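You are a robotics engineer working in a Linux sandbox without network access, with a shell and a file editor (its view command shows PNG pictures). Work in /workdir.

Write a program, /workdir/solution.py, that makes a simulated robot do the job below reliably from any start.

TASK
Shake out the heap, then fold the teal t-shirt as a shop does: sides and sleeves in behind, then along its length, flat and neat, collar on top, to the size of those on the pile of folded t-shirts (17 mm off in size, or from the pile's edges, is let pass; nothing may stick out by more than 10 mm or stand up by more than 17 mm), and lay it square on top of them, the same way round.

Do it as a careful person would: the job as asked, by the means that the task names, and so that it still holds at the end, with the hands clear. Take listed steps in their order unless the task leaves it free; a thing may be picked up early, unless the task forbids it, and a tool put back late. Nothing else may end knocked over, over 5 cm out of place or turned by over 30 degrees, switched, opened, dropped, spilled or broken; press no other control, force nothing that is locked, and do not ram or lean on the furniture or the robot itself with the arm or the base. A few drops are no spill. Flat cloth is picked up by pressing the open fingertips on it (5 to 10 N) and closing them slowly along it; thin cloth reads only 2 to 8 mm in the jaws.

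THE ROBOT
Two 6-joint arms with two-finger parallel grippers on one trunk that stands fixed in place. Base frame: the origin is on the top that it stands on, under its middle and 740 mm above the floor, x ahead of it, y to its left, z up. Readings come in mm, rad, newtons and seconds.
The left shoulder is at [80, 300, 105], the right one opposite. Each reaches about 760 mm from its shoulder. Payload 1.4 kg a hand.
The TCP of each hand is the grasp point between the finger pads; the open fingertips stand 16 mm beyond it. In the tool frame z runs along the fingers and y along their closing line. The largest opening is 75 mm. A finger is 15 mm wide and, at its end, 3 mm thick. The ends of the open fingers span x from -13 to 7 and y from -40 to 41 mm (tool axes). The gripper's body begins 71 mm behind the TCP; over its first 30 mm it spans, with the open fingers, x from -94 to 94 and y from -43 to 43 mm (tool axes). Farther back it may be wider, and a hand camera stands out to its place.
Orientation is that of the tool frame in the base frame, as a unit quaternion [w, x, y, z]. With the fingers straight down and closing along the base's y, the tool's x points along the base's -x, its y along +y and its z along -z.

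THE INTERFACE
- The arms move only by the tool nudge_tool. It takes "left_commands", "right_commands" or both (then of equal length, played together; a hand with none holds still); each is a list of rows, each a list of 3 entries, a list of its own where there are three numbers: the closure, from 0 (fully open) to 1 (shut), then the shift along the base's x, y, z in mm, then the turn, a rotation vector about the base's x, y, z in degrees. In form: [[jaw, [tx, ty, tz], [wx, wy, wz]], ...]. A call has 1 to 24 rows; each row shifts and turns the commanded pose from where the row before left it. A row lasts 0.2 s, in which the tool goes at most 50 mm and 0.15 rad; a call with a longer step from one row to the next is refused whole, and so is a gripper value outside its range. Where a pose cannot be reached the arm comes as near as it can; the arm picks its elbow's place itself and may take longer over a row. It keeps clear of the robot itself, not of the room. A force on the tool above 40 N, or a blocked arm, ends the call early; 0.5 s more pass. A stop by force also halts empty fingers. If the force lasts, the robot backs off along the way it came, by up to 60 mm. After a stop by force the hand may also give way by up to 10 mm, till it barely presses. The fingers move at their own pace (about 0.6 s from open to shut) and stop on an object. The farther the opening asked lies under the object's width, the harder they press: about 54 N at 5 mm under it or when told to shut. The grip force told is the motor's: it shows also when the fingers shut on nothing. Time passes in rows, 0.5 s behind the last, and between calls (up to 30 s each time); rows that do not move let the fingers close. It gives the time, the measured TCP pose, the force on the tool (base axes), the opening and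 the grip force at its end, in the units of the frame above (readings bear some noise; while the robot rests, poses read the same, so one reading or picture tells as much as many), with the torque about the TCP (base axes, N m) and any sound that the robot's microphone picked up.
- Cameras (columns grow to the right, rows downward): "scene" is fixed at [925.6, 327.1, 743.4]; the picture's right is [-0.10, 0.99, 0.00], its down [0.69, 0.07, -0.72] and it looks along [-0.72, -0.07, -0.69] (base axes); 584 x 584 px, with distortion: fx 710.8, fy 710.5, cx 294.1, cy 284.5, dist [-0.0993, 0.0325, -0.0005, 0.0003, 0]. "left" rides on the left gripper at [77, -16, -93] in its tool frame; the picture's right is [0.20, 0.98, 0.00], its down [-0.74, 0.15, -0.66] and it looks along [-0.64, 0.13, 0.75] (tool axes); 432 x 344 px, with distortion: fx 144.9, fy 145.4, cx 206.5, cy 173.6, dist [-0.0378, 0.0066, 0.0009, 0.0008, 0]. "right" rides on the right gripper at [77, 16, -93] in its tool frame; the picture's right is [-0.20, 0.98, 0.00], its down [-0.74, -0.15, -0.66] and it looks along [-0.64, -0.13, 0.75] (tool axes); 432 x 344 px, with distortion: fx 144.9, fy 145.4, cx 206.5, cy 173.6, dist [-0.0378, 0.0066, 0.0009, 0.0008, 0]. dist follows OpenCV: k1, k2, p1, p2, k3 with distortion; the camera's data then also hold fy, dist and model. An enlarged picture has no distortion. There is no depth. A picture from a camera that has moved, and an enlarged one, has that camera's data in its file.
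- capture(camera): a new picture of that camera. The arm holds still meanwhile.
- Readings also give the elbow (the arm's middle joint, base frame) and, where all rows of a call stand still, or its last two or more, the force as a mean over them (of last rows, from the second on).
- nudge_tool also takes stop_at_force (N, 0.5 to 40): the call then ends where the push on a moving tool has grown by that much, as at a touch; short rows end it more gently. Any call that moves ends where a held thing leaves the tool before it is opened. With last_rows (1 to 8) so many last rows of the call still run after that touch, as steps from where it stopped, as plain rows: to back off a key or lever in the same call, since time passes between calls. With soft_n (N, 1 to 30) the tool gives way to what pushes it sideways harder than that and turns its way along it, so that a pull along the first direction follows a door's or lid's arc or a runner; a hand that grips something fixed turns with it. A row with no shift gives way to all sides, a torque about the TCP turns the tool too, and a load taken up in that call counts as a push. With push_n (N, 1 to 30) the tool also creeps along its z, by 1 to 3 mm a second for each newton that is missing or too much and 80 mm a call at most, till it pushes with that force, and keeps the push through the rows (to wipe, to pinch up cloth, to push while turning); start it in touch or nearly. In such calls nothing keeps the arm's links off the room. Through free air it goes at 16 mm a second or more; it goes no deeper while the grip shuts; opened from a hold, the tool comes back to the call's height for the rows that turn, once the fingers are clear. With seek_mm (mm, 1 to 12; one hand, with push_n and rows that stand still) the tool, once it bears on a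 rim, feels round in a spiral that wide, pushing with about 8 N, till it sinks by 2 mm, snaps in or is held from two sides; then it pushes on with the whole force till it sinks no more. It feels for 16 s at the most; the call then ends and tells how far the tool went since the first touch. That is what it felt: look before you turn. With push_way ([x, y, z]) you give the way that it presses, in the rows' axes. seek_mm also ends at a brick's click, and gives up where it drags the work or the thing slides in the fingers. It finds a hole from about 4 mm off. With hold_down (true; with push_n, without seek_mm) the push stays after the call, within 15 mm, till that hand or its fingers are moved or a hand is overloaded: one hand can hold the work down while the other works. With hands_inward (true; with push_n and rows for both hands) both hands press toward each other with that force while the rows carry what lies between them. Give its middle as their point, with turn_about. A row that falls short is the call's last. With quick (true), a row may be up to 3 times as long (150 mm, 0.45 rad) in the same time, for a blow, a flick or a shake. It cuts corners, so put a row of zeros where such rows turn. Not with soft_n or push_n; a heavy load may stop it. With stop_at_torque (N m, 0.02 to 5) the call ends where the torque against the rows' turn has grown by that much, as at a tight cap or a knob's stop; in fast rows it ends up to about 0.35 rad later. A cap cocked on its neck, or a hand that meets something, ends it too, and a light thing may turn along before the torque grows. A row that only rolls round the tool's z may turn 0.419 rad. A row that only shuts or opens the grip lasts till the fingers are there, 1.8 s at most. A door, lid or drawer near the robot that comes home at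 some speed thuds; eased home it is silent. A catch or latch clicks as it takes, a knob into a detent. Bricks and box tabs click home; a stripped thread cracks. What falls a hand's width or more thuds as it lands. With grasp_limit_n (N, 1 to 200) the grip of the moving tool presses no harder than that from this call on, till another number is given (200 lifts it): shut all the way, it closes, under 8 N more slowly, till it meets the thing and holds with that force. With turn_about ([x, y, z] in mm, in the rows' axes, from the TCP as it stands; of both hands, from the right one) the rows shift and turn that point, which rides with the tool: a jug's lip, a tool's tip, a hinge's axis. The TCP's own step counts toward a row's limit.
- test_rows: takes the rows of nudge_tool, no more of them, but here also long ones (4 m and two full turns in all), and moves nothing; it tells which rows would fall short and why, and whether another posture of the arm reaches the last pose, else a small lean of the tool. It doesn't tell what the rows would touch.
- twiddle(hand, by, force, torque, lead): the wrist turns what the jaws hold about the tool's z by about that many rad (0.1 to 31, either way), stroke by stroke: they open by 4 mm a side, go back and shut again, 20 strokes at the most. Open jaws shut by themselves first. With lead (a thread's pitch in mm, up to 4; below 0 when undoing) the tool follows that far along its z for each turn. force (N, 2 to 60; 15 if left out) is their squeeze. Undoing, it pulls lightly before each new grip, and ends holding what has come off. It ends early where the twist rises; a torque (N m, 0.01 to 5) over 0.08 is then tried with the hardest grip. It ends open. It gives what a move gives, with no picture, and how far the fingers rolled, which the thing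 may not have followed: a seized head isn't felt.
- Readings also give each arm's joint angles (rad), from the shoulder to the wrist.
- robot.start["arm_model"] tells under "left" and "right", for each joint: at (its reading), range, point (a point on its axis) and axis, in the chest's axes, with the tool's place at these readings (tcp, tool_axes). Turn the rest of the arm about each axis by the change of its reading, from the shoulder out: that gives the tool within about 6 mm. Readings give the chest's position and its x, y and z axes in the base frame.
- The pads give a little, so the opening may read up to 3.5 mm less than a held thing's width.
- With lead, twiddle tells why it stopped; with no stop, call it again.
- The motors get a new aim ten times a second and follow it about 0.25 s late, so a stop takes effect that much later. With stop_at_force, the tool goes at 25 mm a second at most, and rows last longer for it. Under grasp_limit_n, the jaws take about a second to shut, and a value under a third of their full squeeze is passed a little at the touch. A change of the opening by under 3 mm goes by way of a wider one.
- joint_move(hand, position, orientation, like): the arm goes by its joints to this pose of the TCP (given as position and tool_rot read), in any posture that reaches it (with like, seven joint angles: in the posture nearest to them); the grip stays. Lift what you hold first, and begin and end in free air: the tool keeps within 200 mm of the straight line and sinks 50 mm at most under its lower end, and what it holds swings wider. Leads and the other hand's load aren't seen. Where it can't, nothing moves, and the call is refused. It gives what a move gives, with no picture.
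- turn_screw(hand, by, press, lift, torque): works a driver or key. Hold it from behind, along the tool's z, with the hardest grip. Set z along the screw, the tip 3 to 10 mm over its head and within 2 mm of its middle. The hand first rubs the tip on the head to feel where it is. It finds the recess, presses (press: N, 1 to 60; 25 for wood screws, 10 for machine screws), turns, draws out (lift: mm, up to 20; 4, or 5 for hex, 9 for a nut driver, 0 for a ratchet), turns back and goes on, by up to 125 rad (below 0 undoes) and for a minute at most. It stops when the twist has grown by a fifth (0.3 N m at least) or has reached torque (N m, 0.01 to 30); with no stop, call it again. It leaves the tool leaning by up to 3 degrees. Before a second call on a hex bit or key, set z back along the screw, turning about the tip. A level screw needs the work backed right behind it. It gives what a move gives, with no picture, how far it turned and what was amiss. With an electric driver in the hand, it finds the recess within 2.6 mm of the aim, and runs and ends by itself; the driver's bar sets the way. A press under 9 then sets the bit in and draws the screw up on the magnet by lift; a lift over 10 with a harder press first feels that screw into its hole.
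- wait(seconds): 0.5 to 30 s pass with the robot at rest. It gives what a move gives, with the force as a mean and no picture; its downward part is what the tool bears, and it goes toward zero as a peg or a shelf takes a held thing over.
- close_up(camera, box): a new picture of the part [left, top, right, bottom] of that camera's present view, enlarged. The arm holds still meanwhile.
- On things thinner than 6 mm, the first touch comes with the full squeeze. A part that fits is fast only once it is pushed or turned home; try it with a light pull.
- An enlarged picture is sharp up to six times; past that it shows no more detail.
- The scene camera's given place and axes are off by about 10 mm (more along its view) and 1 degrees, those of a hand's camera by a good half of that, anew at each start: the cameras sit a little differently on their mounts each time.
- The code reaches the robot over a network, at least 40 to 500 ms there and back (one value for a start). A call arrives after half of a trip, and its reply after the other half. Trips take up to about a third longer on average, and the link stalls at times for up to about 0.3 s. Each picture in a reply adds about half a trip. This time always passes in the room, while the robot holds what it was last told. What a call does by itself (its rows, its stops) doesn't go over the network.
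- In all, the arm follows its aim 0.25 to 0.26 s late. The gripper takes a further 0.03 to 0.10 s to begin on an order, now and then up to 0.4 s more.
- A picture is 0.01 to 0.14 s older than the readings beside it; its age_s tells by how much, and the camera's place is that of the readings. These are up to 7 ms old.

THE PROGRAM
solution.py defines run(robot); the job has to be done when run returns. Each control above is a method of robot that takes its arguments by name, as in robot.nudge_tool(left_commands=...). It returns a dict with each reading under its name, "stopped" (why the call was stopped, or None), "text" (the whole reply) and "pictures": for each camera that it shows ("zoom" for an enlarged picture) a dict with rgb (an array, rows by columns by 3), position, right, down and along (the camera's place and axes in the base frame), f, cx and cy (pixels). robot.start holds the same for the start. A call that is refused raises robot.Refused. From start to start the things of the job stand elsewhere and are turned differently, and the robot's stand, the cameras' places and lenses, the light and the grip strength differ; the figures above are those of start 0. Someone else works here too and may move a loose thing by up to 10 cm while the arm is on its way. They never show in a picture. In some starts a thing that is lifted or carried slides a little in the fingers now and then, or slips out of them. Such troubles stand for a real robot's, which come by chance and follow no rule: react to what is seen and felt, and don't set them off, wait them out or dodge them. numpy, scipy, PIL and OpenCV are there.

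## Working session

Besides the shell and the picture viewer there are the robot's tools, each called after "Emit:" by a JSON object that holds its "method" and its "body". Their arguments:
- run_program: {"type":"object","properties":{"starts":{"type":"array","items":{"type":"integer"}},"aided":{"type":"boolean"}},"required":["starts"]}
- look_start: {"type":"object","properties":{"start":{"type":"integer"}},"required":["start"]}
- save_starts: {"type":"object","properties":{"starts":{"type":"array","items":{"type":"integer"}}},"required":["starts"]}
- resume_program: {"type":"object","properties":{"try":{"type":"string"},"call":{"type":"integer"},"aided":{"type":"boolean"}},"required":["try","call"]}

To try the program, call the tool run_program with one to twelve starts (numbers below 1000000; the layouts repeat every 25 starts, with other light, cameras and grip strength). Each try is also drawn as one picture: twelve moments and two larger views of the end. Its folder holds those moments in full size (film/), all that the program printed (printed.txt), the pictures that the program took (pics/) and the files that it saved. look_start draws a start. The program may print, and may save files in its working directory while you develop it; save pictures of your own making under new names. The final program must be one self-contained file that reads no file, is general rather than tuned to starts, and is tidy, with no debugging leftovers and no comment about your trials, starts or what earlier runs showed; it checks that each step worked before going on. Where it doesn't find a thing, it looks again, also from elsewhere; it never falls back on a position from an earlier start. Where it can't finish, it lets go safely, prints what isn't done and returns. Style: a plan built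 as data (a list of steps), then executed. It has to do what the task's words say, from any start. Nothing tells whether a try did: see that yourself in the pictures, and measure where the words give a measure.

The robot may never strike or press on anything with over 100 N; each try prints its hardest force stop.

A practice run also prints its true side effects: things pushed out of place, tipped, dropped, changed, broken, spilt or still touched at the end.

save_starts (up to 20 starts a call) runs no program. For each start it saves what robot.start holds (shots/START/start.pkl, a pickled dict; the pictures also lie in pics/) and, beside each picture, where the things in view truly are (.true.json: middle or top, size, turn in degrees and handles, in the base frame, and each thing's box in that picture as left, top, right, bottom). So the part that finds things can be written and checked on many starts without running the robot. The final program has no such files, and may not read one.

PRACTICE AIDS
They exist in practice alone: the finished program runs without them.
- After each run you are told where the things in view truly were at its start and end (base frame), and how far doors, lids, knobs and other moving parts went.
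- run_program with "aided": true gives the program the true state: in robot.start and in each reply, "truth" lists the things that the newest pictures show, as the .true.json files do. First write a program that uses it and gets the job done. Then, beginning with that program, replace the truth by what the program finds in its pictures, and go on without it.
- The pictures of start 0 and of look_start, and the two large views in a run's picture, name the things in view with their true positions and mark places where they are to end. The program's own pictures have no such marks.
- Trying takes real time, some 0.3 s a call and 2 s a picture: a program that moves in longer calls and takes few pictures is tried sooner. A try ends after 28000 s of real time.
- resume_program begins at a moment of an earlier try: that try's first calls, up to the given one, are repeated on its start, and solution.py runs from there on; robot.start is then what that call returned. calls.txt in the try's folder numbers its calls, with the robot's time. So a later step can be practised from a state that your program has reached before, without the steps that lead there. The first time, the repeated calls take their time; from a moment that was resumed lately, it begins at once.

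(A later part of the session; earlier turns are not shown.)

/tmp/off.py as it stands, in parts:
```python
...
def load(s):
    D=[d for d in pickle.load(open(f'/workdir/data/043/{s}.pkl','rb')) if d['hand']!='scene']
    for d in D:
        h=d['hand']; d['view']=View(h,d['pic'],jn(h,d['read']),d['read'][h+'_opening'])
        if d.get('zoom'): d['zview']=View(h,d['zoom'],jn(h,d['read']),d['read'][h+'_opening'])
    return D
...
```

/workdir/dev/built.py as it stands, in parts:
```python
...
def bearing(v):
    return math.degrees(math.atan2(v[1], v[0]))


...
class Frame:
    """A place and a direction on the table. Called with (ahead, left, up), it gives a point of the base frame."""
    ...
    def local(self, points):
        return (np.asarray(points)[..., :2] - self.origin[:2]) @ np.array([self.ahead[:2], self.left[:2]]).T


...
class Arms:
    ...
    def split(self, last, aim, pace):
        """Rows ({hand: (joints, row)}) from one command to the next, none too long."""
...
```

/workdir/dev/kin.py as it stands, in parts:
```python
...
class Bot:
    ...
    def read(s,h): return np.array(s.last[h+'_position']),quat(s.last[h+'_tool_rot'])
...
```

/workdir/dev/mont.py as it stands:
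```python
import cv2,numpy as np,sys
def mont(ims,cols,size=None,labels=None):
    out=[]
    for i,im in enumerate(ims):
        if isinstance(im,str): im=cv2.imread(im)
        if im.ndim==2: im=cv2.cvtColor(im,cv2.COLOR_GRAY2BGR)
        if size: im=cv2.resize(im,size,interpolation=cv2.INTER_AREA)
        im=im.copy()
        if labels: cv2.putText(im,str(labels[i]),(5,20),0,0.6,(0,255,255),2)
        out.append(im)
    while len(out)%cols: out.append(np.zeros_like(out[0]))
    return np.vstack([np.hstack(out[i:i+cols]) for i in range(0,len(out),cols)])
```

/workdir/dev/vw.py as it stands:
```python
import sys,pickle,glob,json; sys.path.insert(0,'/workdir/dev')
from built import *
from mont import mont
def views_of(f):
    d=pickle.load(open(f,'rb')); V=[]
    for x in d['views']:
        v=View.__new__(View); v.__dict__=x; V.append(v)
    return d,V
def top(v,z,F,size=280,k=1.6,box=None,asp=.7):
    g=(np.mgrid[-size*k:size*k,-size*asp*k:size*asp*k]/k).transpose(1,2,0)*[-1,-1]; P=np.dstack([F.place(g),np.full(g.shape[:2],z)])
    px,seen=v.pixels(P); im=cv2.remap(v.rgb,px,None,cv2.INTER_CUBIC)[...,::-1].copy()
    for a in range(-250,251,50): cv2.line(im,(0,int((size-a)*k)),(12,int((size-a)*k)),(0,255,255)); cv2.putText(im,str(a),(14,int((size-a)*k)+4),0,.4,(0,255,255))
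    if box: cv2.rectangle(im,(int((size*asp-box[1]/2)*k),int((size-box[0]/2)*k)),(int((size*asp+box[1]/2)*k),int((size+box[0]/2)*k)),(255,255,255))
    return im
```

```bash
cd /workdir/dev; cat src/f_bench.py; cat /tmp/d2.py; python /tmp/d2.py 055 056
```

```text
# ------------------------------------------------------------------ handling cloth

NEAREST, FARTHEST = 200, 590            # from its base, where a hand works well on the table


def other(hand):
    return HANDS[hand == 'left']


def resting(hand):
    return lookout(hand, -0.6 * MIRROR[hand])


def straining(hand, points, farthest=FARTHEST):
    """A cost for working at these points: small within easy reach, large beyond it."""
    toward = np.asarray(points)[..., :2] - BASE[hand][:2]
    reach = np.linalg.norm(toward, axis=-1)
    return (np.maximum(0, reach - farthest) ** 2 + 0.002 * (reach - 400) ** 2
            + 0.5 * np.maximum(0, NEAREST - reach) ** 2 + 0.5 * np.maximum(0, 70 - toward[..., 0]) ** 2)


def in_reach(points, slack=0):
    """Whether each (hand, point) lies where that hand can pinch, or no more than `slack` beyond."""
    return all(np.linalg.norm(point[:2] - BASE[hand][:2]) < 655 + slack for hand, point in points)


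def abreast(poses):
    """Ways for both hands through poses (x, y, z, bearing from the right hand to the left one, span)."""
    poses = np.array(poses, float)
    across = np.array([heading(angle) * span / 2 for angle, span in poses[:, 3:]])
    return {'left': poses[:, :3] + across, 'right': poses[:, :3] - across}


def pose_of(points):
    across = points['left'] - points['right']
    return np.array([*(points['left'] + points['right']) / 2, 90 + wrap(bearing(across) - 90), np.linalg.norm(across[:2])])


class Bench:
    """The table as last seen, and the ways in which the hands pick cloth up from it and lay it down."""

    def __init__(self, robot):
        self.arms = Arms(robot)
        self.planner, self.eyes = self.arms.planner, Eyes(self.arms)
        self.top = self.pile = self.cloth = None

    def overlook(self, place):
        """Views from high up on both sides of a place."""
        yaws = {hand: math.radians(bearing(level(place) - BASE[hand])) - 0.5 * MIRROR[hand] for hand in HANDS}
        self.arms.travel({hand: lookout(hand, np.clip(yaws[hand], -0.65, 0.65)) for hand in HANDS}, SHUT)
        if any(self.arms.holds(hand) for hand in HANDS):
            raise Trouble('cloth hangs on a finger')
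        return [self.eyes.look(hand) for hand in HANDS]

    def enlarged(self, views, mask, height):
        outline = outline_of(grown(mask, 35))
        return [self.eyes.look_closely(view, np.c_[outline, np.full(len(outline), height)]) for view in views]

    def find_cloth(self, place, height=4):
        """Look at the shirt, first where it should be, and from other places until all of it is seen."""
        views = []
        for spot in (place, (400, 350), (400, -350), (400, 0)):
            views += self.overlook(spot)
            try:
                cloth = Cloth(self.eyes, views, height)
            except Trouble:
                continue
            if cloth.whole:
                close = self.enlarged(views if len(views) == 2 else self.overlook(cloth.middle), cloth.mask, height)
                closer = Cloth(self.eyes, close, height)
                self.cloth = closer if closer.whole else cloth
                record(self, close, height)  #dev
                return
        self.cloth = Cloth(self.eyes, views, height)
        record(self, views, height)  #dev

    def find_pile(self):
        views = self.overlook(self.pile.frame.origin)
        rough = Pile(self.eyes, views, self.pile.height)
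        views = self.enlarged(views, rough.mask, rough.height)
        self.pile = self.planner.pile = Pile(self.eyes, views)
        keep('pile', views=[view.__dict__ for view in views], wood=self.eyes.wood, height=rough.height)  #dev
        return self.pile

    def lying_at(self, point):
        """The height at which cloth is pinched at this point of the table or of the pile."""
        return level(point, self.pile.height + 14 if self.pile.distance(level(point)) < -5 else 2)

    def place_for(self, angles, outline, points):
        """The frame in which the outline lies on the free table and each (hand, ahead, left, farthest) is in reach.

        The angles that it may have come with costs of their own."""
        room = signed_depth(self.top & ~grown(self.pile.mask, 20))
        origins = MAP[::5, ::5][room[::5, ::5] > 0]
        edge = np.concatenate([np.linspace(a, b, 4, endpoint=False) for a, b in zip(outline, np.roll(outline, -1, 0))])
        best = []
        for angle, cost in angles.items():
            turn = Frame((0, 0), angle)
            cost += 0.3 * (np.maximum(0, 10 - sample(room, origins[:, None] + turn.place(edge))) ** 2).sum(1)
            for hand, ahead, left, farthest in points:
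                spots = origins + turn(ahead, left)[:2]
                cost += straining(hand, spots, farthest)
                cost += 0.1 * np.maximum(0, 60 - self.pile.distance(np.c_[spots, np.zeros(len(spots))])) ** 2
            best.append((Frame(origins[cost.argmin()], angle), cost.min()))
        frame, cost = min(best, key=lambda option: option[1])
        trace('  place', _f(frame.origin[:2]), round(frame.angle), 'cost', round(cost)); mark(frame.place(outline), (255, 255, 0), True)  #dev
        return frame

    def pinch(self, grips, ways, leans=None, jaw=HALF_OPEN, force=6, rows=5, least=EMPTY, inward=0):
        """Pinch up the cloth at the grips ({hand: (point, ridge yaw)}), in a stance that suits the ways to come.

        The hands come `inward` mm nearer to their middle while they shut."""
        arms, hands = self.arms, list(grips)
        idle = {hand: resting(hand) for hand in HANDS if hand not in grips}
        posture, cost = self.planner.best_stance(dict(arms.joints, **idle), grips, ways, leans)
        trace('  stance', round(cost), describe(posture, hands)); mark([grip[0] for grip in grips.values()])  #dev
        points = {hand: grips[hand][0] for hand in hands}
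        middle = np.mean(list(points.values()), 0)
        outward = {hand: (point - middle) / (np.linalg.norm(point - middle) + 1) for hand, point in points.items()}
        high, *above = (self.planner.shifted(posture, {hand: points[hand] + apart * outward[hand] + up * UP for hand in hands})
                        for apart, up in ((25, 130), (5, 75), (0, 45), (0, 32)))
        arms.travel(high, jaw)
        self.check_unmoved(points)
        arms.play([{hand: stage[hand] for hand in hands} for stage in above])
        for extra in (0, 4):
            arms.press({hand: points[hand] for hand in hands}, force + extra)
            arms.shut({hand: -inward * outward[hand] for hand in hands}, force + extra, rows)
            hands = [hand for hand in hands if arms.opening(hand) < least]
            if not hands:
                return
            arms.play([{hand: above[-1][hand] for hand in hands}] * 2, jaw)
        raise Trouble('the fingers caught too little cloth')

    def check_unmoved(self, points):
        red = self.eyes.colours([self.eyes.look(hand) for hand in points], max(point[2] for point in points.values()))[0]
        near = np.min([np.linalg.norm(MAP - point[:2], axis=-1) for point in points.values()], 0) < 110
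        expected = red[:, near & (self.cloth.depth > 12)]
        if (np.abs(expected) < 0.05).sum() > 0.15 * np.isfinite(expected).sum() + 30:
            raise Trouble('the shirt has moved')

    def carry(self, ways, **manner):
        """Move what the hands hold, and see that they still hold it."""
        self.arms.carry(ways, **manner)
        if not all(self.arms.holds(hand) for hand in ways):
            raise Trouble('the cloth slipped out')

    def let_go(self):
        """Lower whatever hangs from the hands onto the free table, open them and raise them."""
        arms = self.arms
        arms.anchor()
        for hand in HANDS:
            if arms.tip(hand)[2] < 110:
                arms.release([hand], jaw=min(HALF_OPEN, arms.jaw[hand]))
        holding = [hand for hand in HANDS if arms.holds(hand)]
        if not holding:
            return
        middle = np.mean([arms.tip(hand) for hand in holding], 0)
        room = signed_depth(self.top & ~self.pile.mask)
        spots = MAP[room > min(190, room.max() - 10)]
        spot = level(spots[sum(straining(hand, spots) for hand in holding).argmin()])
        if len(holding) == 2:
            span = pose_of({hand: arms.tip(hand) for hand in HANDS})[4]
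            arms.carry(abreast([[*spot[:2], height, 90, span] for height in (middle[2], 50)]), 30)
        else:
            hand = holding[0]
            arms.travel({other(hand): resting(other(hand))})
            arms.travel({hand: self.planner.stance(arms.joints, {hand: (spot + 250 * UP, bearing(spot - BASE[hand]), 0)})[0][hand]})
            arms.carry({hand: [spot + 50 * UP]}, 30)
        arms.release(holding, jaw=WIDE_OPEN)
        arms.carry({hand: [arms.tip(hand) + 100 * UP] for hand in holding}, 45)
import sys,re,glob,json; sys.path.insert(0,'/workdir/dev')
from vw import *
for run in sys.argv[1:]:
  for d in sorted(glob.glob(f'/workdir/data/{run}/*'),key=lambda x:int(x.split('/')[-1])):
    L=open(d+'/log.txt').read(); parts=L.split('OP '); var=re.search(r'VARIANT (.*)',L); var=eval(var.group(1)) if var else {}
    for i,p in enumerate(parts):
        if p.startswith('fold it along') and 'SEEN' in p and glob.glob(d+'/k*_pile.pkl') and parts[i-1].startswith('fold the second') and not d.endswith('/24'):
            pre=parts[i-1]; m=re.findall(r'sides\? (-?\d+),(-?\d+) (-?\d+)',pre)[-1]; F=Frame((int(m[0]),int(m[1])),int(m[2]))
            ld=lambda q,j: pickle.load(open(f"{d}/k{re.findall(r'SEEN k([0-9]+)',q)[j]}_cloth.pkl",'rb'))
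            c=ld(pre,-1); oc=F.local(np.array(c['truth']['own_corners'])); nk=F.local(np.array(c['truth']['neck']))
            h0=oc[:2,1].mean()
            mv=[(w,np.array(eval(a),float),np.array(eval(b),float)) for w,a,b in re.findall(r'\.(\w+) t=\S+ r\d+ \| l (\S+) e \S+ F \S+ op [\d.]+ \| r (\S+) e',p)]
            sh=[x for x in mv if x[0]=='shut'][-1]; gl,gr=F.local(sh[1]),F.local(sh[2])
            out=f"{run} {d.split('/')[-1]:>2} {var.get('half')} pinch l {gl[0]:.0f},{gl[1]:.0f} r {gr[0]:.0f},{gr[1]:.0f} z {sh[1][2]:.0f},{sh[2][2]:.0f}"
            lines=p.split('\n'); last=None
            for ln in lines:
                mm=re.search(r'carry t=\S+ r\d+ \| l (\S+) e \S+ F \S+ op [\d.]+ \| r (\S+) e',ln)
                if mm: last=[np.array(eval(x),float) for x in mm.groups()]
                mm=re.match(r'\s+(?:gl\d+ )?(\[\[\[.*\]\]) ',ln)
                if mm and last is not None and last[0][2]>200:
                    t=eval(mm.group(1)); G=Frame((last[0]+last[1])/2,bearing(last[0]-last[1])+90); o=G.local(np.array(t[0])); n=G.local(np.array(t[1]))
                    out+=f" | dz {last[0][2]-last[1][2]:3.0f} span {np.linalg.norm(last[0]-last[1]):.0f} neck {n[1]-nk[1]:3.0f} hem {o[:2,1].mean()-h0:3.0f}"
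                if 'SEEN' in ln: break
            k=re.findall(r'SEEN k(\d+)',p)[0]; fp=[f for f in sorted(glob.glob(d+'/k*_pile.pkl')) if f<f'{d}/k{k}'][-1]; dd,V_=views_of(fp); ey=Eyes.__new__(Eyes); ey.wood=dd['wood']; P=Pile(ey,V_)
            c2=ld(p,0); n2=P.frame.local(np.array(c2['truth']['neck'])); oc2=P.frame.local(np.array(c2['truth']['own_corners']))
            e=[P.frame.local(x) for x in last]
            print(out,f"| end l {e[0][0]:.0f},{e[0][1]:.0f} r {e[1][0]:.0f},{e[1][1]:.0f} neck {n2[1]-nk[1]:3.0f} hem {oc2[:2,1].mean()-h0:3.0f} at {oc2[:2,0].mean():.0f} pile {P.frame.angle%360:.0f}")
055  0 51 pinch l -212,-29 r -220,27 z 12,5 | dz  -1 span 99 neck   4 hem  -7 | dz   6 span 104 neck  -2 hem  -6 | end l -75,-47 r -77,55 neck -18 hem  -4 at 72 pile 129
055  2 45 pinch l -208,-28 r -210,27 z 13,5 | dz  -3 span 88 neck  -4 hem  10 | dz  -1 span 91 neck -10 hem   4 | end l -72,-46 r -77,47 neck   7 hem  11 at 88 pile 113
055  4 45 pinch l -228,-22 r -214,5 z 9,9 | dz  -3 span 82 neck  28 hem  -4 | dz  -3 span 91 neck  19 hem  -4 | end l -78,-45 r -75,45 neck  18 hem  -2 at 54 pile 153
055  5 51 pinch l -227,-28 r -217,2 z 6,8 | dz  -6 span 94 neck  -3 hem   1 | dz  -4 span 103 neck   8 hem   9 | end l -76,-52 r -78,50 neck   2 hem  13 at 76 pile 147
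055 11 51 pinch l -220,-29 r -219,23 z 12,6 | dz  -1 span 95 neck  12 hem  -4 | dz  -2 span 99 neck  13 hem   4 | end l -76,-49 r -77,52 neck  11 hem   6 at 62 pile 130
055 13 45 pinch l -221,-25 r -212,21 z 10,7 | dz  -2 span 77 neck  -8 hem  15 | dz  -4 span 83 neck  14 hem  27 | end l -73,-40 r -73,44 neck   3 hem   9 at 61 pile 163
055 15 51 pinch l -218,-27 r -221,27 z 11,7 | dz   3 span 100 neck   3 hem -10 | dz   6 span 100 neck  -1 hem  -9 | end l -80,-53 r -72,53 neck -10 hem -20 at 82 pile 112
055 16 45 pinch l -218,-25 r -219,24 z 13,7 | dz   1 span 82 neck -17 hem  -7 | dz   2 span 88 neck   7 hem  -5 | end l -77,-43 r -79,46 neck   4 hem  10 at 63 pile 130
055 19 51 pinch l -225,-20 r -218,26 z 6,16 | dz   2 span 96 neck  13 hem   2 | dz  -2 span 100 neck  16 hem   9 | end l -79,-51 r -76,54 neck  -6 hem  -1 at 85 pile 148
055 22 45 pinch l -227,-27 r -220,24 z 13,7 | dz   5 span 75 neck -11 hem   2 | dz   1 span 80 neck  -2 hem  -2 | end l -74,-44 r -80,41 neck  16 hem  13 at 73 pile 121
056  1 38 pinch l -224,-42 r -221,36 z 9,5 | dz   4 span 76 neck -19 hem  14 | dz   2 span 78 neck -21 hem  10 | end l -78,-37 r -78,41 neck  -5 hem  21 at 79 pile 125
056  3 32 pinch l -219,-35 r -218,35 z 9,5 | dz   1 span 66 neck -13 hem  19 | dz   1 span 68 neck -19 hem  12 | end l -75,-33 r -80,35 neck  -8 hem  23 at 90 pile 132
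056  6 38 pinch l -221,-46 r -219,36 z 3,5 | dz   1 span 79 neck -25 hem  16 | dz   2 span 77 neck -30 hem  10 | end l -76,-40 r -78,40 neck -15 hem   9 at 81 pile 138
056  7 32 pinch l -230,-33 r -223,33 z 12,6 | dz  -2 span 57 neck   1 hem  11 | dz   5 span 60 neck -15 hem   9 | end l -76,-29 r -76,34 neck -13 hem  14 at 77 pile 148
056  9 38 pinch l -223,-40 r -222,43 z 5,4 | dz   2 span 79 neck  -2 hem -16 | dz   1 span 80 neck -10 hem -31 | end l -71,-39 r -79,42 neck  -9 hem -24 at 86 pile 148
056 10 32 pinch l -220,-37 r -218,29 z 9,8 | dz   2 span 62 neck -25 hem  -4 | dz   3 span 66 neck -29 hem  -7 | end l -72,-33 r -76,33 neck -10 hem   6 at 79 pile 145
056 12 38 pinch l -219,-38 r -217,43 z 5,5 | dz   3 span 80 neck -37 hem  11 | dz   3 span 80 neck -32 hem  12 | end l -77,-40 r -72,42 neck -26 hem  22 at 85 pile 139
056 14 32 pinch l -219,-36 r -216,32 z 7,5 | dz   3 span 62 neck  -8 hem   2 | dz   0 span 63 neck -21 hem  -6 | end l -77,-32 r -77,32 neck -28 hem  -2 at 93 pile 152
056 18 32 pinch l -227,-36 r -223,35 z 11,4 | dz   6 span 65 neck   5 hem  14 | dz   4 span 66 neck  -1 hem   3 | end l -81,-33 r -83,35 neck   5 hem   7 at 74 pile 137
056 20 38 pinch l -225,-43 r -223,40 z 3,4 | dz   4 span 79 neck -15 hem   2 | dz   3 span 81 neck -17 hem  -6 | end l -76,-39 r -77,42 neck -11 hem   3 at 91 pile 137
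056 23 32 pinch l -223,-35 r -217,30 z 7,7 | dz  10 span 64 neck -12 hem  -9 | dz   5 span 65 neck -23 hem   1 | end l -75,-34 r -75,32 neck -39 hem  -3 at 51 pile 169
```

```bash
cd /workdir/dev; python /tmp/d2.py 052 053 2>&1 | tail -30; grep -h VARIANT /workdir/data/053/*/log.txt | head -12; grep -h VARIANT /workdir/data/054/*/log.txt | head -12; cat /tmp/res.py
```

```text
052  1 58 pinch l -225,-61 r -225,59 z 9,5 | dz  -2 span 118 neck  -7 hem  -4 | dz   0 span 122 neck -10 hem  -6 | end l -78,-64 r -73,57 neck  -2 hem -11 at 60 pile 124
052  3 58 pinch l -225,-58 r -224,60 z 5,6 | dz   1 span 116 neck  -9 hem -16 | dz   3 span 120 neck -12 hem -22 | end l -80,-58 r -81,63 neck  -7 hem -12 at 67 pile 132
052  6 58 pinch l -230,-62 r -226,57 z 0,4 | dz   2 span 120 neck -14 hem  -9 | dz   1 span 117 neck  -9 hem  -9 | end l -80,-60 r -83,62 neck   3 hem  -2 at 66 pile 139
052  7 58 pinch l -222,-58 r -225,58 z 8,6 | dz   3 span 119 neck  10 hem   0 | dz   3 span 120 neck  13 hem   5 | end l -74,-58 r -78,62 neck  10 hem   7 at 74 pile 148
052  8 58 pinch l -223,-62 r -223,58 z 1,4 | dz   0 span 120 neck  -6 hem   3 | dz  -1 span 122 neck  -2 hem   1 | end l -77,-54 r -74,63 neck -15 hem   1 at 67 pile 134
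052 17 66 pinch l -224,-64 r -227,71 z 2,0 | dz  -7 span 129 neck  22 hem   3 | dz   0 span 134 neck   8 hem -10 | end l -81,-64 r -75,68 neck  -0 hem  -5 at 53 pile 108
052 20 66 pinch l -223,-68 r -224,65 z 1,3 | dz   3 span 131 neck  26 hem -11 | dz   3 span 134 neck  35 hem  -7 | end l -77,-63 r -78,68 neck  32 hem  -9 at 70 pile 137
052 21 66 pinch l -220,-67 r -226,64 z 3,5 | dz   5 span 133 neck  -5 hem  21 | dz   6 span 134 neck   2 hem  34 | end l -78,-69 r -78,69 neck  -1 hem  26 at 80 pile 138
053  1 38 pinch l -226,-42 r -224,37 z 10,5 | dz   3 span 74 neck -15 hem  21 | dz   6 span 78 neck -11 hem  16 | end l -77,-37 r -77,42 neck  -3 hem  31 at 33 pile 125
053  6 38 pinch l -223,-44 r -214,39 z 4,6 | dz   1 span 78 neck -25 hem   3 | dz   2 span 79 neck -30 hem  -9 | end l -76,-36 r -76,43 neck -21 hem   3 at 90 pile 138
053  7 44 pinch l -228,-44 r -222,44 z 10,5 | dz  -1 span 87 neck  15 hem -11 | dz   4 span 88 neck  13 hem -19 | end l -73,-44 r -81,46 neck  10 hem -21 at 70 pile 148
053  8 32 pinch l -218,-34 r -215,34 z 6,4 | dz   3 span 64 neck -21 hem  -2 | dz  -1 span 65 neck -27 hem  -4 | end l -76,-29 r -74,35 neck -13 hem   7 at 81 pile 134
053 12 44 pinch l -223,-48 r -220,45 z 3,5 | dz   0 span 93 neck -21 hem   9 | dz   3 span 88 neck -19 hem  15 | end l -78,-48 r -73,46 neck -12 hem  19 at 89 pile 139
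053 17 32 pinch l -223,-36 r -221,39 z 7,0 | dz   4 span 68 neck   8 hem   1 | dz   3 span 67 neck   8 hem   2 | end l -71,-37 r -74,33 neck -17 hem  -5 at 71 pile 108
053 20 38 pinch l -225,-41 r -224,42 z 3,4 | dz   3 span 79 neck  -5 hem  -9 | dz   3 span 81 neck -15 hem -19 | end l -78,-38 r -82,43 neck  -8 hem -12 at 74 pile 137
053 21 44 pinch l -225,-44 r -222,46 z 5,6 | dz   0 span 91 neck   5 hem  -4 | dz   4 span 89 neck  -2 hem  -8 | end l -72,-45 r -77,45 neck  -6 hem  -2 at 74 pile 138
VARIANT {'half': 32, 'higher': 4, 'collar': -9, 'hem': -4, 'crease': -6}
VARIANT {'half': 38, 'higher': 4, 'collar': -9, 'hem': -4, 'crease': -6}
VARIANT {'half': 38, 'higher': 4, 'collar': -6, 'hem': -4, 'crease': -6}
VARIANT {'half': 44, 'higher': 4, 'collar': -6, 'hem': -4, 'crease': -6}
VARIANT {'half': 32, 'higher': 36, 'collar': -6, 'hem': -4, 'crease': -6}
VARIANT {'half': 38, 'higher': 36, 'collar': -6, 'hem': -4, 'crease': -6}
VARIANT {'half': 44, 'higher': 36, 'collar': -6, 'hem': -4, 'crease': -6}
VARIANT {'half': 44, 'higher': 4, 'collar': -9, 'hem': -4, 'crease': -6}
VARIANT {'half': 32, 'higher': 36, 'collar': -9, 'hem': -4, 'crease': -6}
VARIANT {'half': 38, 'higher': 36, 'collar': -9, 'hem': -4, 'crease': -6}
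VARIANT {'half': 44, 'higher': 36, 'collar': -9, 'hem': -4, 'crease': -6}
VARIANT {'half': 32, 'higher': 4, 'collar': -6, 'hem': -4, 'crease': -6}
VARIANT {'half': 52, 'first': -10, 'second': -13, 'hem': -4, 'crease': -6}
VARIANT {'half': 61, 'first': -10, 'second': -21, 'hem': -4, 'crease': -6}
VARIANT {'half': 52, 'first': -10, 'second': -13, 'hem': -4, 'crease': -6}
VARIANT {'half': 61, 'first': -10, 'second': -13, 'hem': -4, 'crease': -6}
VARIANT {'half': 61, 'first': -10, 'second': -13, 'hem': -4, 'crease': -6}
VARIANT {'half': 52, 'first': -10, 'second': -21, 'hem': -4, 'crease': -6}
VARIANT {'half': 61, 'first': -10, 'second': -21, 'hem': -4, 'crease': -6}
VARIANT {'half': 52, 'first': -10, 'second': -21, 'hem': -4, 'crease': -6}
VARIANT {'half': 61, 'first': -10, 'second': -21, 'hem': -4, 'crease': -6}
VARIANT {'half': 52, 'first': -10, 'second': -13, 'hem': -4, 'crease': -6}
VARIANT {'half': 61, 'first': -10, 'second': -13, 'hem': -4, 'crease': -6}
VARIANT {'half': 52, 'first': -10, 'second': -21, 'hem': -4, 'crease': -6}
import sys,glob,json,pickle; sys.path.insert(0,'/workdir/dev')
from vw import *
run=sys.argv[1]; ims=[]; lab=[]
for s in sys.argv[2].split(','):
    D=f'/workdir/data/{run}/{s}/'; fp=sorted(glob.glob(D+'k*_pile.pkl'))[-1]; d,V_=views_of(fp); e=Eyes.__new__(Eyes); e.wood=d['wood']; P=Pile(e,V_)
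    fs=sorted(glob.glob(D+'k*_cloth.pkl')); after=[f for f in fs if f>fp][0]
    
    for v in views_of(after)[1]: ims.append(top(v,P.height+28,P.frame,145,1.5,(229,189),.95)); lab.append(s+' '+v.hand)
cv2.imwrite('/workdir/dev/m1.png',mont(ims,4,None,lab))
```

```bash
cd /workdir/dev; python /tmp/res.py 056 1 3 6 7 9 10 12 14 18 20 23 2>&1 | tail -15; grep -h -A0 "RESULT" /workdir/data/056/*/log.txt
```

```text
RESULT back,right,front,left 1,6,1,-4 size 2,2 bulges 11,5,2 hump 6.0 pile 217 178 31.5
--
RESULT back,right,front,left -8,0,3,-13 size -6,-13 bulges 6,4,4 hump 10.0 pile 215 175 31.5
--
RESULT back,right,front,left -8,20,2,1 size -6,21 bulges 17,13,3 hump 10.0 pile 215 174 31.5
--
RESULT back,right,front,left 1,15,-3,-3 size -2,12 bulges 8,10,5 hump 14.0 pile 214 176 31.5
--
RESULT back,right,front,left 1,-6,-1,-1 size 0,-7 bulges 2,5,4 hump 10.0 pile 220 179 31.5
--
RESULT back,right,front,left -4,8,3,-3 size -1,5 bulges 8,8,6 hump 10.0 pile 220 178 31.5
--
RESULT back,right,front,left 10,18,-3,-8 size 8,10 bulges 6,12,18 hump 10.0 pile 216 177 31.5
--
RESULT back,right,front,left -3,2,-3,-4 size -6,-2 bulges 11,8,3 hump 8.0 pile 215 178 31.5
--
RESULT back,right,front,left -4,14,-3,-2 size -7,12 bulges 11,10,3 hump 8.0 pile 214 178 31.5
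--
RESULT back,right,front,left -6,12,-2,-5 size -8,7 bulges 16,3,2 hump 12.0 pile 220 177 31.5
--
RESULT back,right,front,left -7,19,-3,0 size -10,19 bulges 14,10,2 hump 8.0 pile 219 173 31.5
```

```bash
cat > /tmp/d3.py <<'E'
import sys,re,glob,json; sys.path.insert(0,'/workdir/dev')
from vw import *
for run in sys.argv[1:]:
  for d in sorted(glob.glob(f'/workdir/data/{run}/*'),key=lambda x:int(x.split('/')[-1])):
    L=open(d+'/log.txt').read(); parts=L.split('OP '); var=re.search(r'VARIANT (.*)',L); var=eval(var.group(1)) if var else {}
    for i,p in enumerate(parts):
        if p.startswith('fold it along') and 'SEEN' in p and glob.glob(d+'/k*_pile.pkl') and parts[i-1].startswith('fold the second') and not d.endswith('/24'):
            pre=parts[i-1]; m=re.findall(r'sides\? (-?\d+),(-?\d+) (-?\d+)',pre)[-1]; F=Frame((int(m[0]),int(m[1])),int(m[2]))
            ld=lambda q,j: pickle.load(open(f"{d}/k{re.findall(r'SEEN k([0-9]+)',q)[j]}_cloth.pkl",'rb'))
            c=ld(pre,-1); oc=F.local(np.array(c['truth']['own_corners'])); nk=F.local(np.array(c['truth']['neck']))
            out=f"{run} {d.split('/')[-1]:>2} {var.get('half')} F{F.angle%360} lying neck {nk.round()} oc {oc.round().astype(int).tolist()} "+re.search(r'stance (.*)',p).group(1)
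            lines=p.split('\n'); last=None
            for ln in lines:
                mm=re.search(r'carry t=\S+ r\d+ \| l (\S+) e \S+ F \S+ op ([\d.]+) \| r (\S+) e \S+ F \S+ op ([\d.]+)',ln)
                if mm: last=[np.array(eval(x),float) for x in mm.groups()[::2]]; ops=mm.groups()[1::2]
                mm=re.match(r'\s+(?:gl\d+ )?(\[\[\[.*\]\]) ',ln)
                if mm and last is not None and last[0][2]>200:
                    t=eval(mm.group(1)); G=Frame((last[0]+last[1])/2,bearing(last[0]-last[1])+90); z=(last[0][2]+last[1][2])/2
                    P=np.array(t[0]+[t[1]]); out+=f"\n      hang {ops} "+str(np.c_[G.local(P),P[:,2]-z].round().astype(int).tolist()); break
            print(out)
E
python /tmp/d3.py 056 055 2>&1 | cut -c1-230
```

```text
056  1 38 F133 lying neck [-6.  2.] oc [[-429, 3], [-424, -28], [-86, 32], [-100, -52]] 261 ['l yaw 53 tilt -38 lean 0', 'r yaw 50 tilt 25 lean -0']
      hang ('7.2', '7.5') [[3, 33, -184], [-7, -28, -184], [10, 18, -135], [-1, -57, -116], [24, -17, -192]]
056  3 32 F137 lying neck [-14.  -8.] oc [[-436, 6], [-435, -24], [-96, 35], [-118, -46]] 427 ['l yaw 57 tilt -40 lean 1', 'r yaw 54 tilt 26 lean -0']
      hang ('7.1', '6.4') [[-3, 31, -192], [-18, -12, -196], [9, 29, -108], [-11, -46, -112], [50, -21, -178]]
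056  6 38 F136 lying neck [ 1. -1.] oc [[-422, 8], [-421, -56], [-92, 41], [-92, -46]] 245 ['l yaw 56 tilt -38 lean 0', 'r yaw 50 tilt 25 lean -0']
      hang ('7.1', '7.0') [[-12, 24, -182], [-3, -39, -186], [7, 12, -128], [-1, -32, -132], [28, -27, -182]]
056  7 32 F135 lying neck [-11.  -9.] oc [[-428, 13], [-438, -35], [-100, 30], [-113, -44]] 414 ['l yaw 56 tilt -40 lean 1', 'r yaw 51 tilt 26 lean -0']
      hang ('6.5', '7.1') [[-4, 20, -179], [-32, -20, -185], [12, 20, -135], [-21, -54, -118], [14, -8, -194]]
056  9 38 F132 lying neck [-26.  -8.] oc [[-436, 39], [-452, -1], [-113, 33], [-119, -22]] 250 ['l yaw 51 tilt -38 lean 0', 'r yaw 48 tilt 25 lean -0']
      hang ('7.0', '6.8') [[-9, 35, -175], [-29, -30, -192], [1, 25, -125], [-21, -26, -124], [30, -9, -179]]
056 10 32 F136 lying neck [-9.  4.] oc [[-425, 16], [-436, -41], [-117, 43], [-137, -18]] 405 ['l yaw 58 tilt -40 lean 1', 'r yaw 53 tilt 26 lean -0']
      hang ('7.0', '8.1') [[-8, 7, -181], [-29, -40, -190], [26, 22, -94], [-34, -17, -136], [28, -21, -186]]
056 12 38 F135 lying neck [-10.  -0.] oc [[-436, 18], [-428, -19], [-84, 37], [-125, -9]] 250 ['l yaw 54 tilt -38 lean 0', 'r yaw 52 tilt 24 lean -0']
      hang ('6.4', '7.0') [[4, 33, -192], [-35, -13, -176], [22, 5, -128], [-25, -7, -114], [30, -37, -184]]
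056 14 32 F134 lying neck [-2. 11.] oc [[-421, 17], [-427, -41], [-88, 52], [-94, -25]] 439 ['l yaw 57 tilt -40 lean 1', 'r yaw 50 tilt 26 lean -0']
      hang ('6.4', '6.6') [[-15, 21, -180], [-9, -40, -190], [8, 16, -124], [-6, 1, -134], [19, 2, -180]]
056 18 32 F133 lying neck [-20. -10.] oc [[-442, 26], [-447, -40], [-122, 23], [-121, -47]] 425 ['l yaw 55 tilt -40 lean 1', 'r yaw 49 tilt 26 lean -0']
      hang ('7.4', '6.8') [[-10, 36, -190], [-33, -21, -183], [4, 35, -84], [-17, -44, -114], [47, -4, -181]]
056 20 38 F136 lying neck [-11.   5.] oc [[-434, 31], [-432, -21], [-105, 50], [-95, -44]] 248 ['l yaw 56 tilt -38 lean 0', 'r yaw 54 tilt 24 lean -0']
      hang ('7.0', '7.1') [[1, 43, -187], [-15, -29, -180], [27, 30, -108], [-17, -20, -126], [31, -10, -190]]
056 23 32 F135 lying neck [-18. -10.] oc [[-425, 29], [-443, -54], [-113, 37], [-106, -48]] 458 ['l yaw 56 tilt -40 lean 1', 'r yaw 52 tilt 26 lean -0']
      hang ('6.2', '6.3') [[-44, 14, -183], [-42, -57, -178], [10, -18, -129], [-30, -7, -135], [21, -22, -190]]
055  0 51 F126 lying neck [-10.   2.] oc [[-424, 30], [-434, -15], [-96, 39], [-84, -49]] 160 ['l yaw 54 tilt -33 lean 0', 'r yaw 38 tilt 22 lean -0']
      hang ('5.1', '6.6') [[-10, 46, -178], [-25, -44, -176], [10, 22, -124], [-18, -28, -140], [18, 6, -188]]
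055  2 45 F133 lying neck [-4.  3.] oc [[-426, 21], [-430, -30], [-84, 33], [-108, -48]] 157 ['l yaw 51 tilt -36 lean 0', 'r yaw 46 tilt 23 lean -0']
      hang ('7.2', '6.6') [[-6, 41, -182], [-19, -31, -194], [15, 31, -100], [-20, -10, -120], [38, -1, -182]]
055  4 45 F138 lying neck [-21.  -3.] oc [[-442, 27], [-444, -16], [-91, 15], [-119, -61]] 136 ['l yaw 54 tilt -36 lean 0', 'r yaw 49 tilt 23 lean -0']
      hang ('7.2', '7.4') [[-52, 43, -166], [-42, -41, -182], [6, 7, -138], [-31, -26, -162], [33, 25, -184]]
055  5 51 F135 lying neck [-12.  -6.] oc [[-438, 18], [-439, -43], [-120, 39], [-106, -47]] 62 ['l yaw 50 tilt -34 lean 0', 'r yaw 46 tilt 22 lean -0']
      hang ('6.5', '5.9') [[-21, 39, -188], [-21, -62, -186], [14, 40, -100], [-25, -34, -132], [16, -9, -192]]
055 11 51 F133 lying neck [-11.   9.] oc [[-435, 16], [-431, -21], [-81, 37], [-97, -52]] 85 ['l yaw 51 tilt -33 lean 0', 'r yaw 43 tilt 22 lean -0']
      hang ('6.4', '6.3') [[-31, 8, -182], [-57, -20, -168], [22, 31, -132], [-5, -40, -116], [19, 21, -182]]
055 13 45 F135 lying neck [ -8. -12.] oc [[-438, -4], [-434, -37], [-91, 35], [-89, -81]] 136 ['l yaw 51 tilt -36 lean 0', 'r yaw 47 tilt 23 lean -0']
      hang ('7.1', '6.9') [[-1, 19, -194], [-12, -30, -195], [5, 29, -115], [-8, -51, -130], [34, -20, -188]]
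055 15 51 F129 lying neck [-11.   1.] oc [[-433, 25], [-442, -52], [-125, 41], [-114, -17]] 137 ['l yaw 52 tilt -33 lean 0', 'r yaw 40 tilt 22 lean -0']
      hang ('6.9', '6.6') [[-6, 18, -190], [-10, -65, -180], [24, 37, -76], [-28, -10, -120], [32, 4, -188]]
055 16 45 F135 lying neck [-17.   1.] oc [[-438, 27], [-419, -19], [-103, 37], [-128, -57]] 129 ['l yaw 52 tilt -36 lean 0', 'r yaw 46 tilt 23 lean -0']
      hang ('7.0', '6.9') [[-30, 32, -182], [-62, -38, -164], [14, 30, -104], [-39, -57, -114], [8, -15, -188]]
055 19 51 F135 lying neck [-11.  -2.] oc [[-428, 28], [-427, -13], [-99, 41], [-114, -47]] 112 ['l yaw 50 tilt -34 lean 0', 'r yaw 46 tilt 22 lean -0']
      hang ('7.5', '6.6') [[-15, 41, -177], [-33, -22, -178], [26, 24, -125], [-17, -39, -115], [37, 11, -187]]
055 22 45 F136 lying neck [-14.  -7.] oc [[-434, 2], [-438, -34], [-106, 39], [-94, -63]] 143 ['l yaw 52 tilt -36 lean 0', 'r yaw 48 tilt 23 lean -0']
      hang ('6.9', '6.8') [[0, 25, -180], [-11, -52, -192], [20, 21, -120], [-23, -32, -140], [-1, -18, -190]]
```

```bash
cd /workdir/dev; python - <<'E'
import pickle,glob
for s in (10,12,18,20):
    f=sorted(glob.glob(f'/workdir/data/056/{s}/k*_truth.pkl'))[0]
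    for t in pickle.load(open(f,'rb'))['truth']:
        if 'shirt' in t['name']: print(s,{k:v for k,v in t.items() if k!='box'})
E
python /tmp/res.py 056 1,3,6,10,12,20; ls /workdir/runs/056_start17 | head -50
```

```text
10 {'name': 'teal t-shirt', 'centre': [260.0, -135.0, 60.0], 'corners': [[291.0, -252.0, 57.0], [379.0, -127.0, 59.0], [228.0, -1.0, 54.0], [127.0, -121.0, 57.0]], 'top_z': 85.0, 'own_corners': [[187.0, -101.0, 49.0], [210.0, -61.0, 53.0], [221.0, -147.0, 77.0], [234.0, -104.0, 60.0]], 'lies_open': 0.25, 'neck': [181.0, -69.0, 43.0]}
10 {'name': 'folded orange t-shirt', 'centre': [256.0, -133.0, 31.0], 'size': [189.0, 229.0, 21.0], 'yaw': 53.0, 'tilt': 0, 'foot_top_z': [21.0, 42.0]}
10 {'name': 'folded blue t-shirt', 'centre': [240.0, -133.0, 10.0], 'size': [189.0, 229.0, 21.0], 'yaw': 51.0, 'tilt': 0, 'foot_top_z': [-2.0, 22.0]}
12 {'name': 'teal t-shirt', 'centre': [214.0, -88.0, 55.0], 'corners': [[227.0, -211.0, 61.0], [335.0, -92.0, 66.0], [213.0, 56.0, 39.0], [78.0, -101.0, 50.0]], 'top_z': 78.0, 'own_corners': [[92.0, -70.0, 47.0], [163.0, -27.0, 52.0], [157.0, -66.0, 63.0], [170.0, -71.0, 48.0]], 'lies_open': 0.28, 'neck': [147.0, -2.0, 43.0]}
12 {'name': 'folded orange t-shirt', 'centre': [208.0, -90.0, 31.0], 'size': [189.0, 229.0, 21.0], 'yaw': 48.0, 'tilt': 0, 'foot_top_z': [21.0, 42.0]}
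12 {'name': 'folded blue t-shirt', 'centre': [195.0, -86.0, 10.0], 'size': [189.0, 229.0, 21.0], 'yaw': 46.0, 'tilt': 0, 'foot_top_z': [-2.0, 22.0]}
18 {'name': 'teal t-shirt', 'centre': [234.0, -117.0, 58.0], 'corners': [[259.0, -232.0, 72.0], [354.0, -112.0, 68.0], [214.0, 23.0, 47.0], [100.0, -109.0, 55.0]], 'top_z': 82.0, 'own_corners': [[128.0, -82.0, 46.0], [205.0, -35.0, 45.0], [191.0, -133.0, 65.0], [244.0, -69.0, 54.0]], 'lies_open': 0.26, 'neck': [153.0, -39.0, 43.0]}
18 {'name': 'folded orange t-shirt', 'centre': [226.0, -106.0, 31.0], 'size': [189.0, 229.0, 21.0], 'yaw': 45.0, 'tilt': 0, 'foot_top_z': [21.0, 42.0]}
18 {'name': 'folded blue t-shirt', 'centre': [217.0, -101.0, 10.0], 'size': [189.0, 229.0, 21.0], 'yaw': 43.0, 'tilt': 0, 'foot_top_z': [-2.0, 22.0]}
20 {'name': 'teal t-shirt', 'centre': [263.0, -192.0, 57.0], 'corners': [[270.0, -313.0, 63.0], [386.0, -202.0, 75.0], [256.0, -47.0, 53.0], [131.0, -192.0, 51.0]], 'top_z': 81.0, 'own_corners': [[155.0, -157.0, 47.0], [234.0, -102.0, 47.0], [215.0, -183.0, 75.0], [247.0, -148.0, 47.0]], 'lies_open': 0.28, 'neck': [188.0, -105.0, 43.0]}
20 {'name': 'folded orange t-shirt', 'centre': [255.0, -186.0, 31.0], 'size': [189.0, 229.0, 21.0], 'yaw': 45.0, 'tilt': 0, 'foot_top_z': [21.0, 42.0]}
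20 {'name': 'folded blue t-shirt', 'centre': [246.0, -181.0, 10.0], 'size': [189.0, 229.0, 21.0], 'yaw': 42.0, 'tilt': 0, 'foot_top_z': [-2.0, 22.0]}
calls.txt
film
film.png
gl004.jpg
gl006.jpg
gl008.jpg
gl010.jpg
gl012.jpg
gl014.jpg
gl016.jpg
k001_survey.pkl
k002_cloth.pkl
k003_cloth.pkl
k004_glance.pkl
k005_cloth.pkl
k006_glance.pkl
k007_cloth.pkl
k008_glance.pkl
k009_cloth.pkl
k010_glance.pkl
k011_cloth.pkl
k012_glance.pkl
k013_cloth.pkl
k014_glance.pkl
k015_cloth.pkl
k016_glance.pkl
k017_cloth.pkl
k018_cloth.pkl
k019_cloth.pkl
log.txt
pics
printed.txt
solution.py
top002.png
top003.png
top005.png
top007.png
top009.png
top011.png
top013.png
top015.png
top017.png
top018.png
top019.png
```

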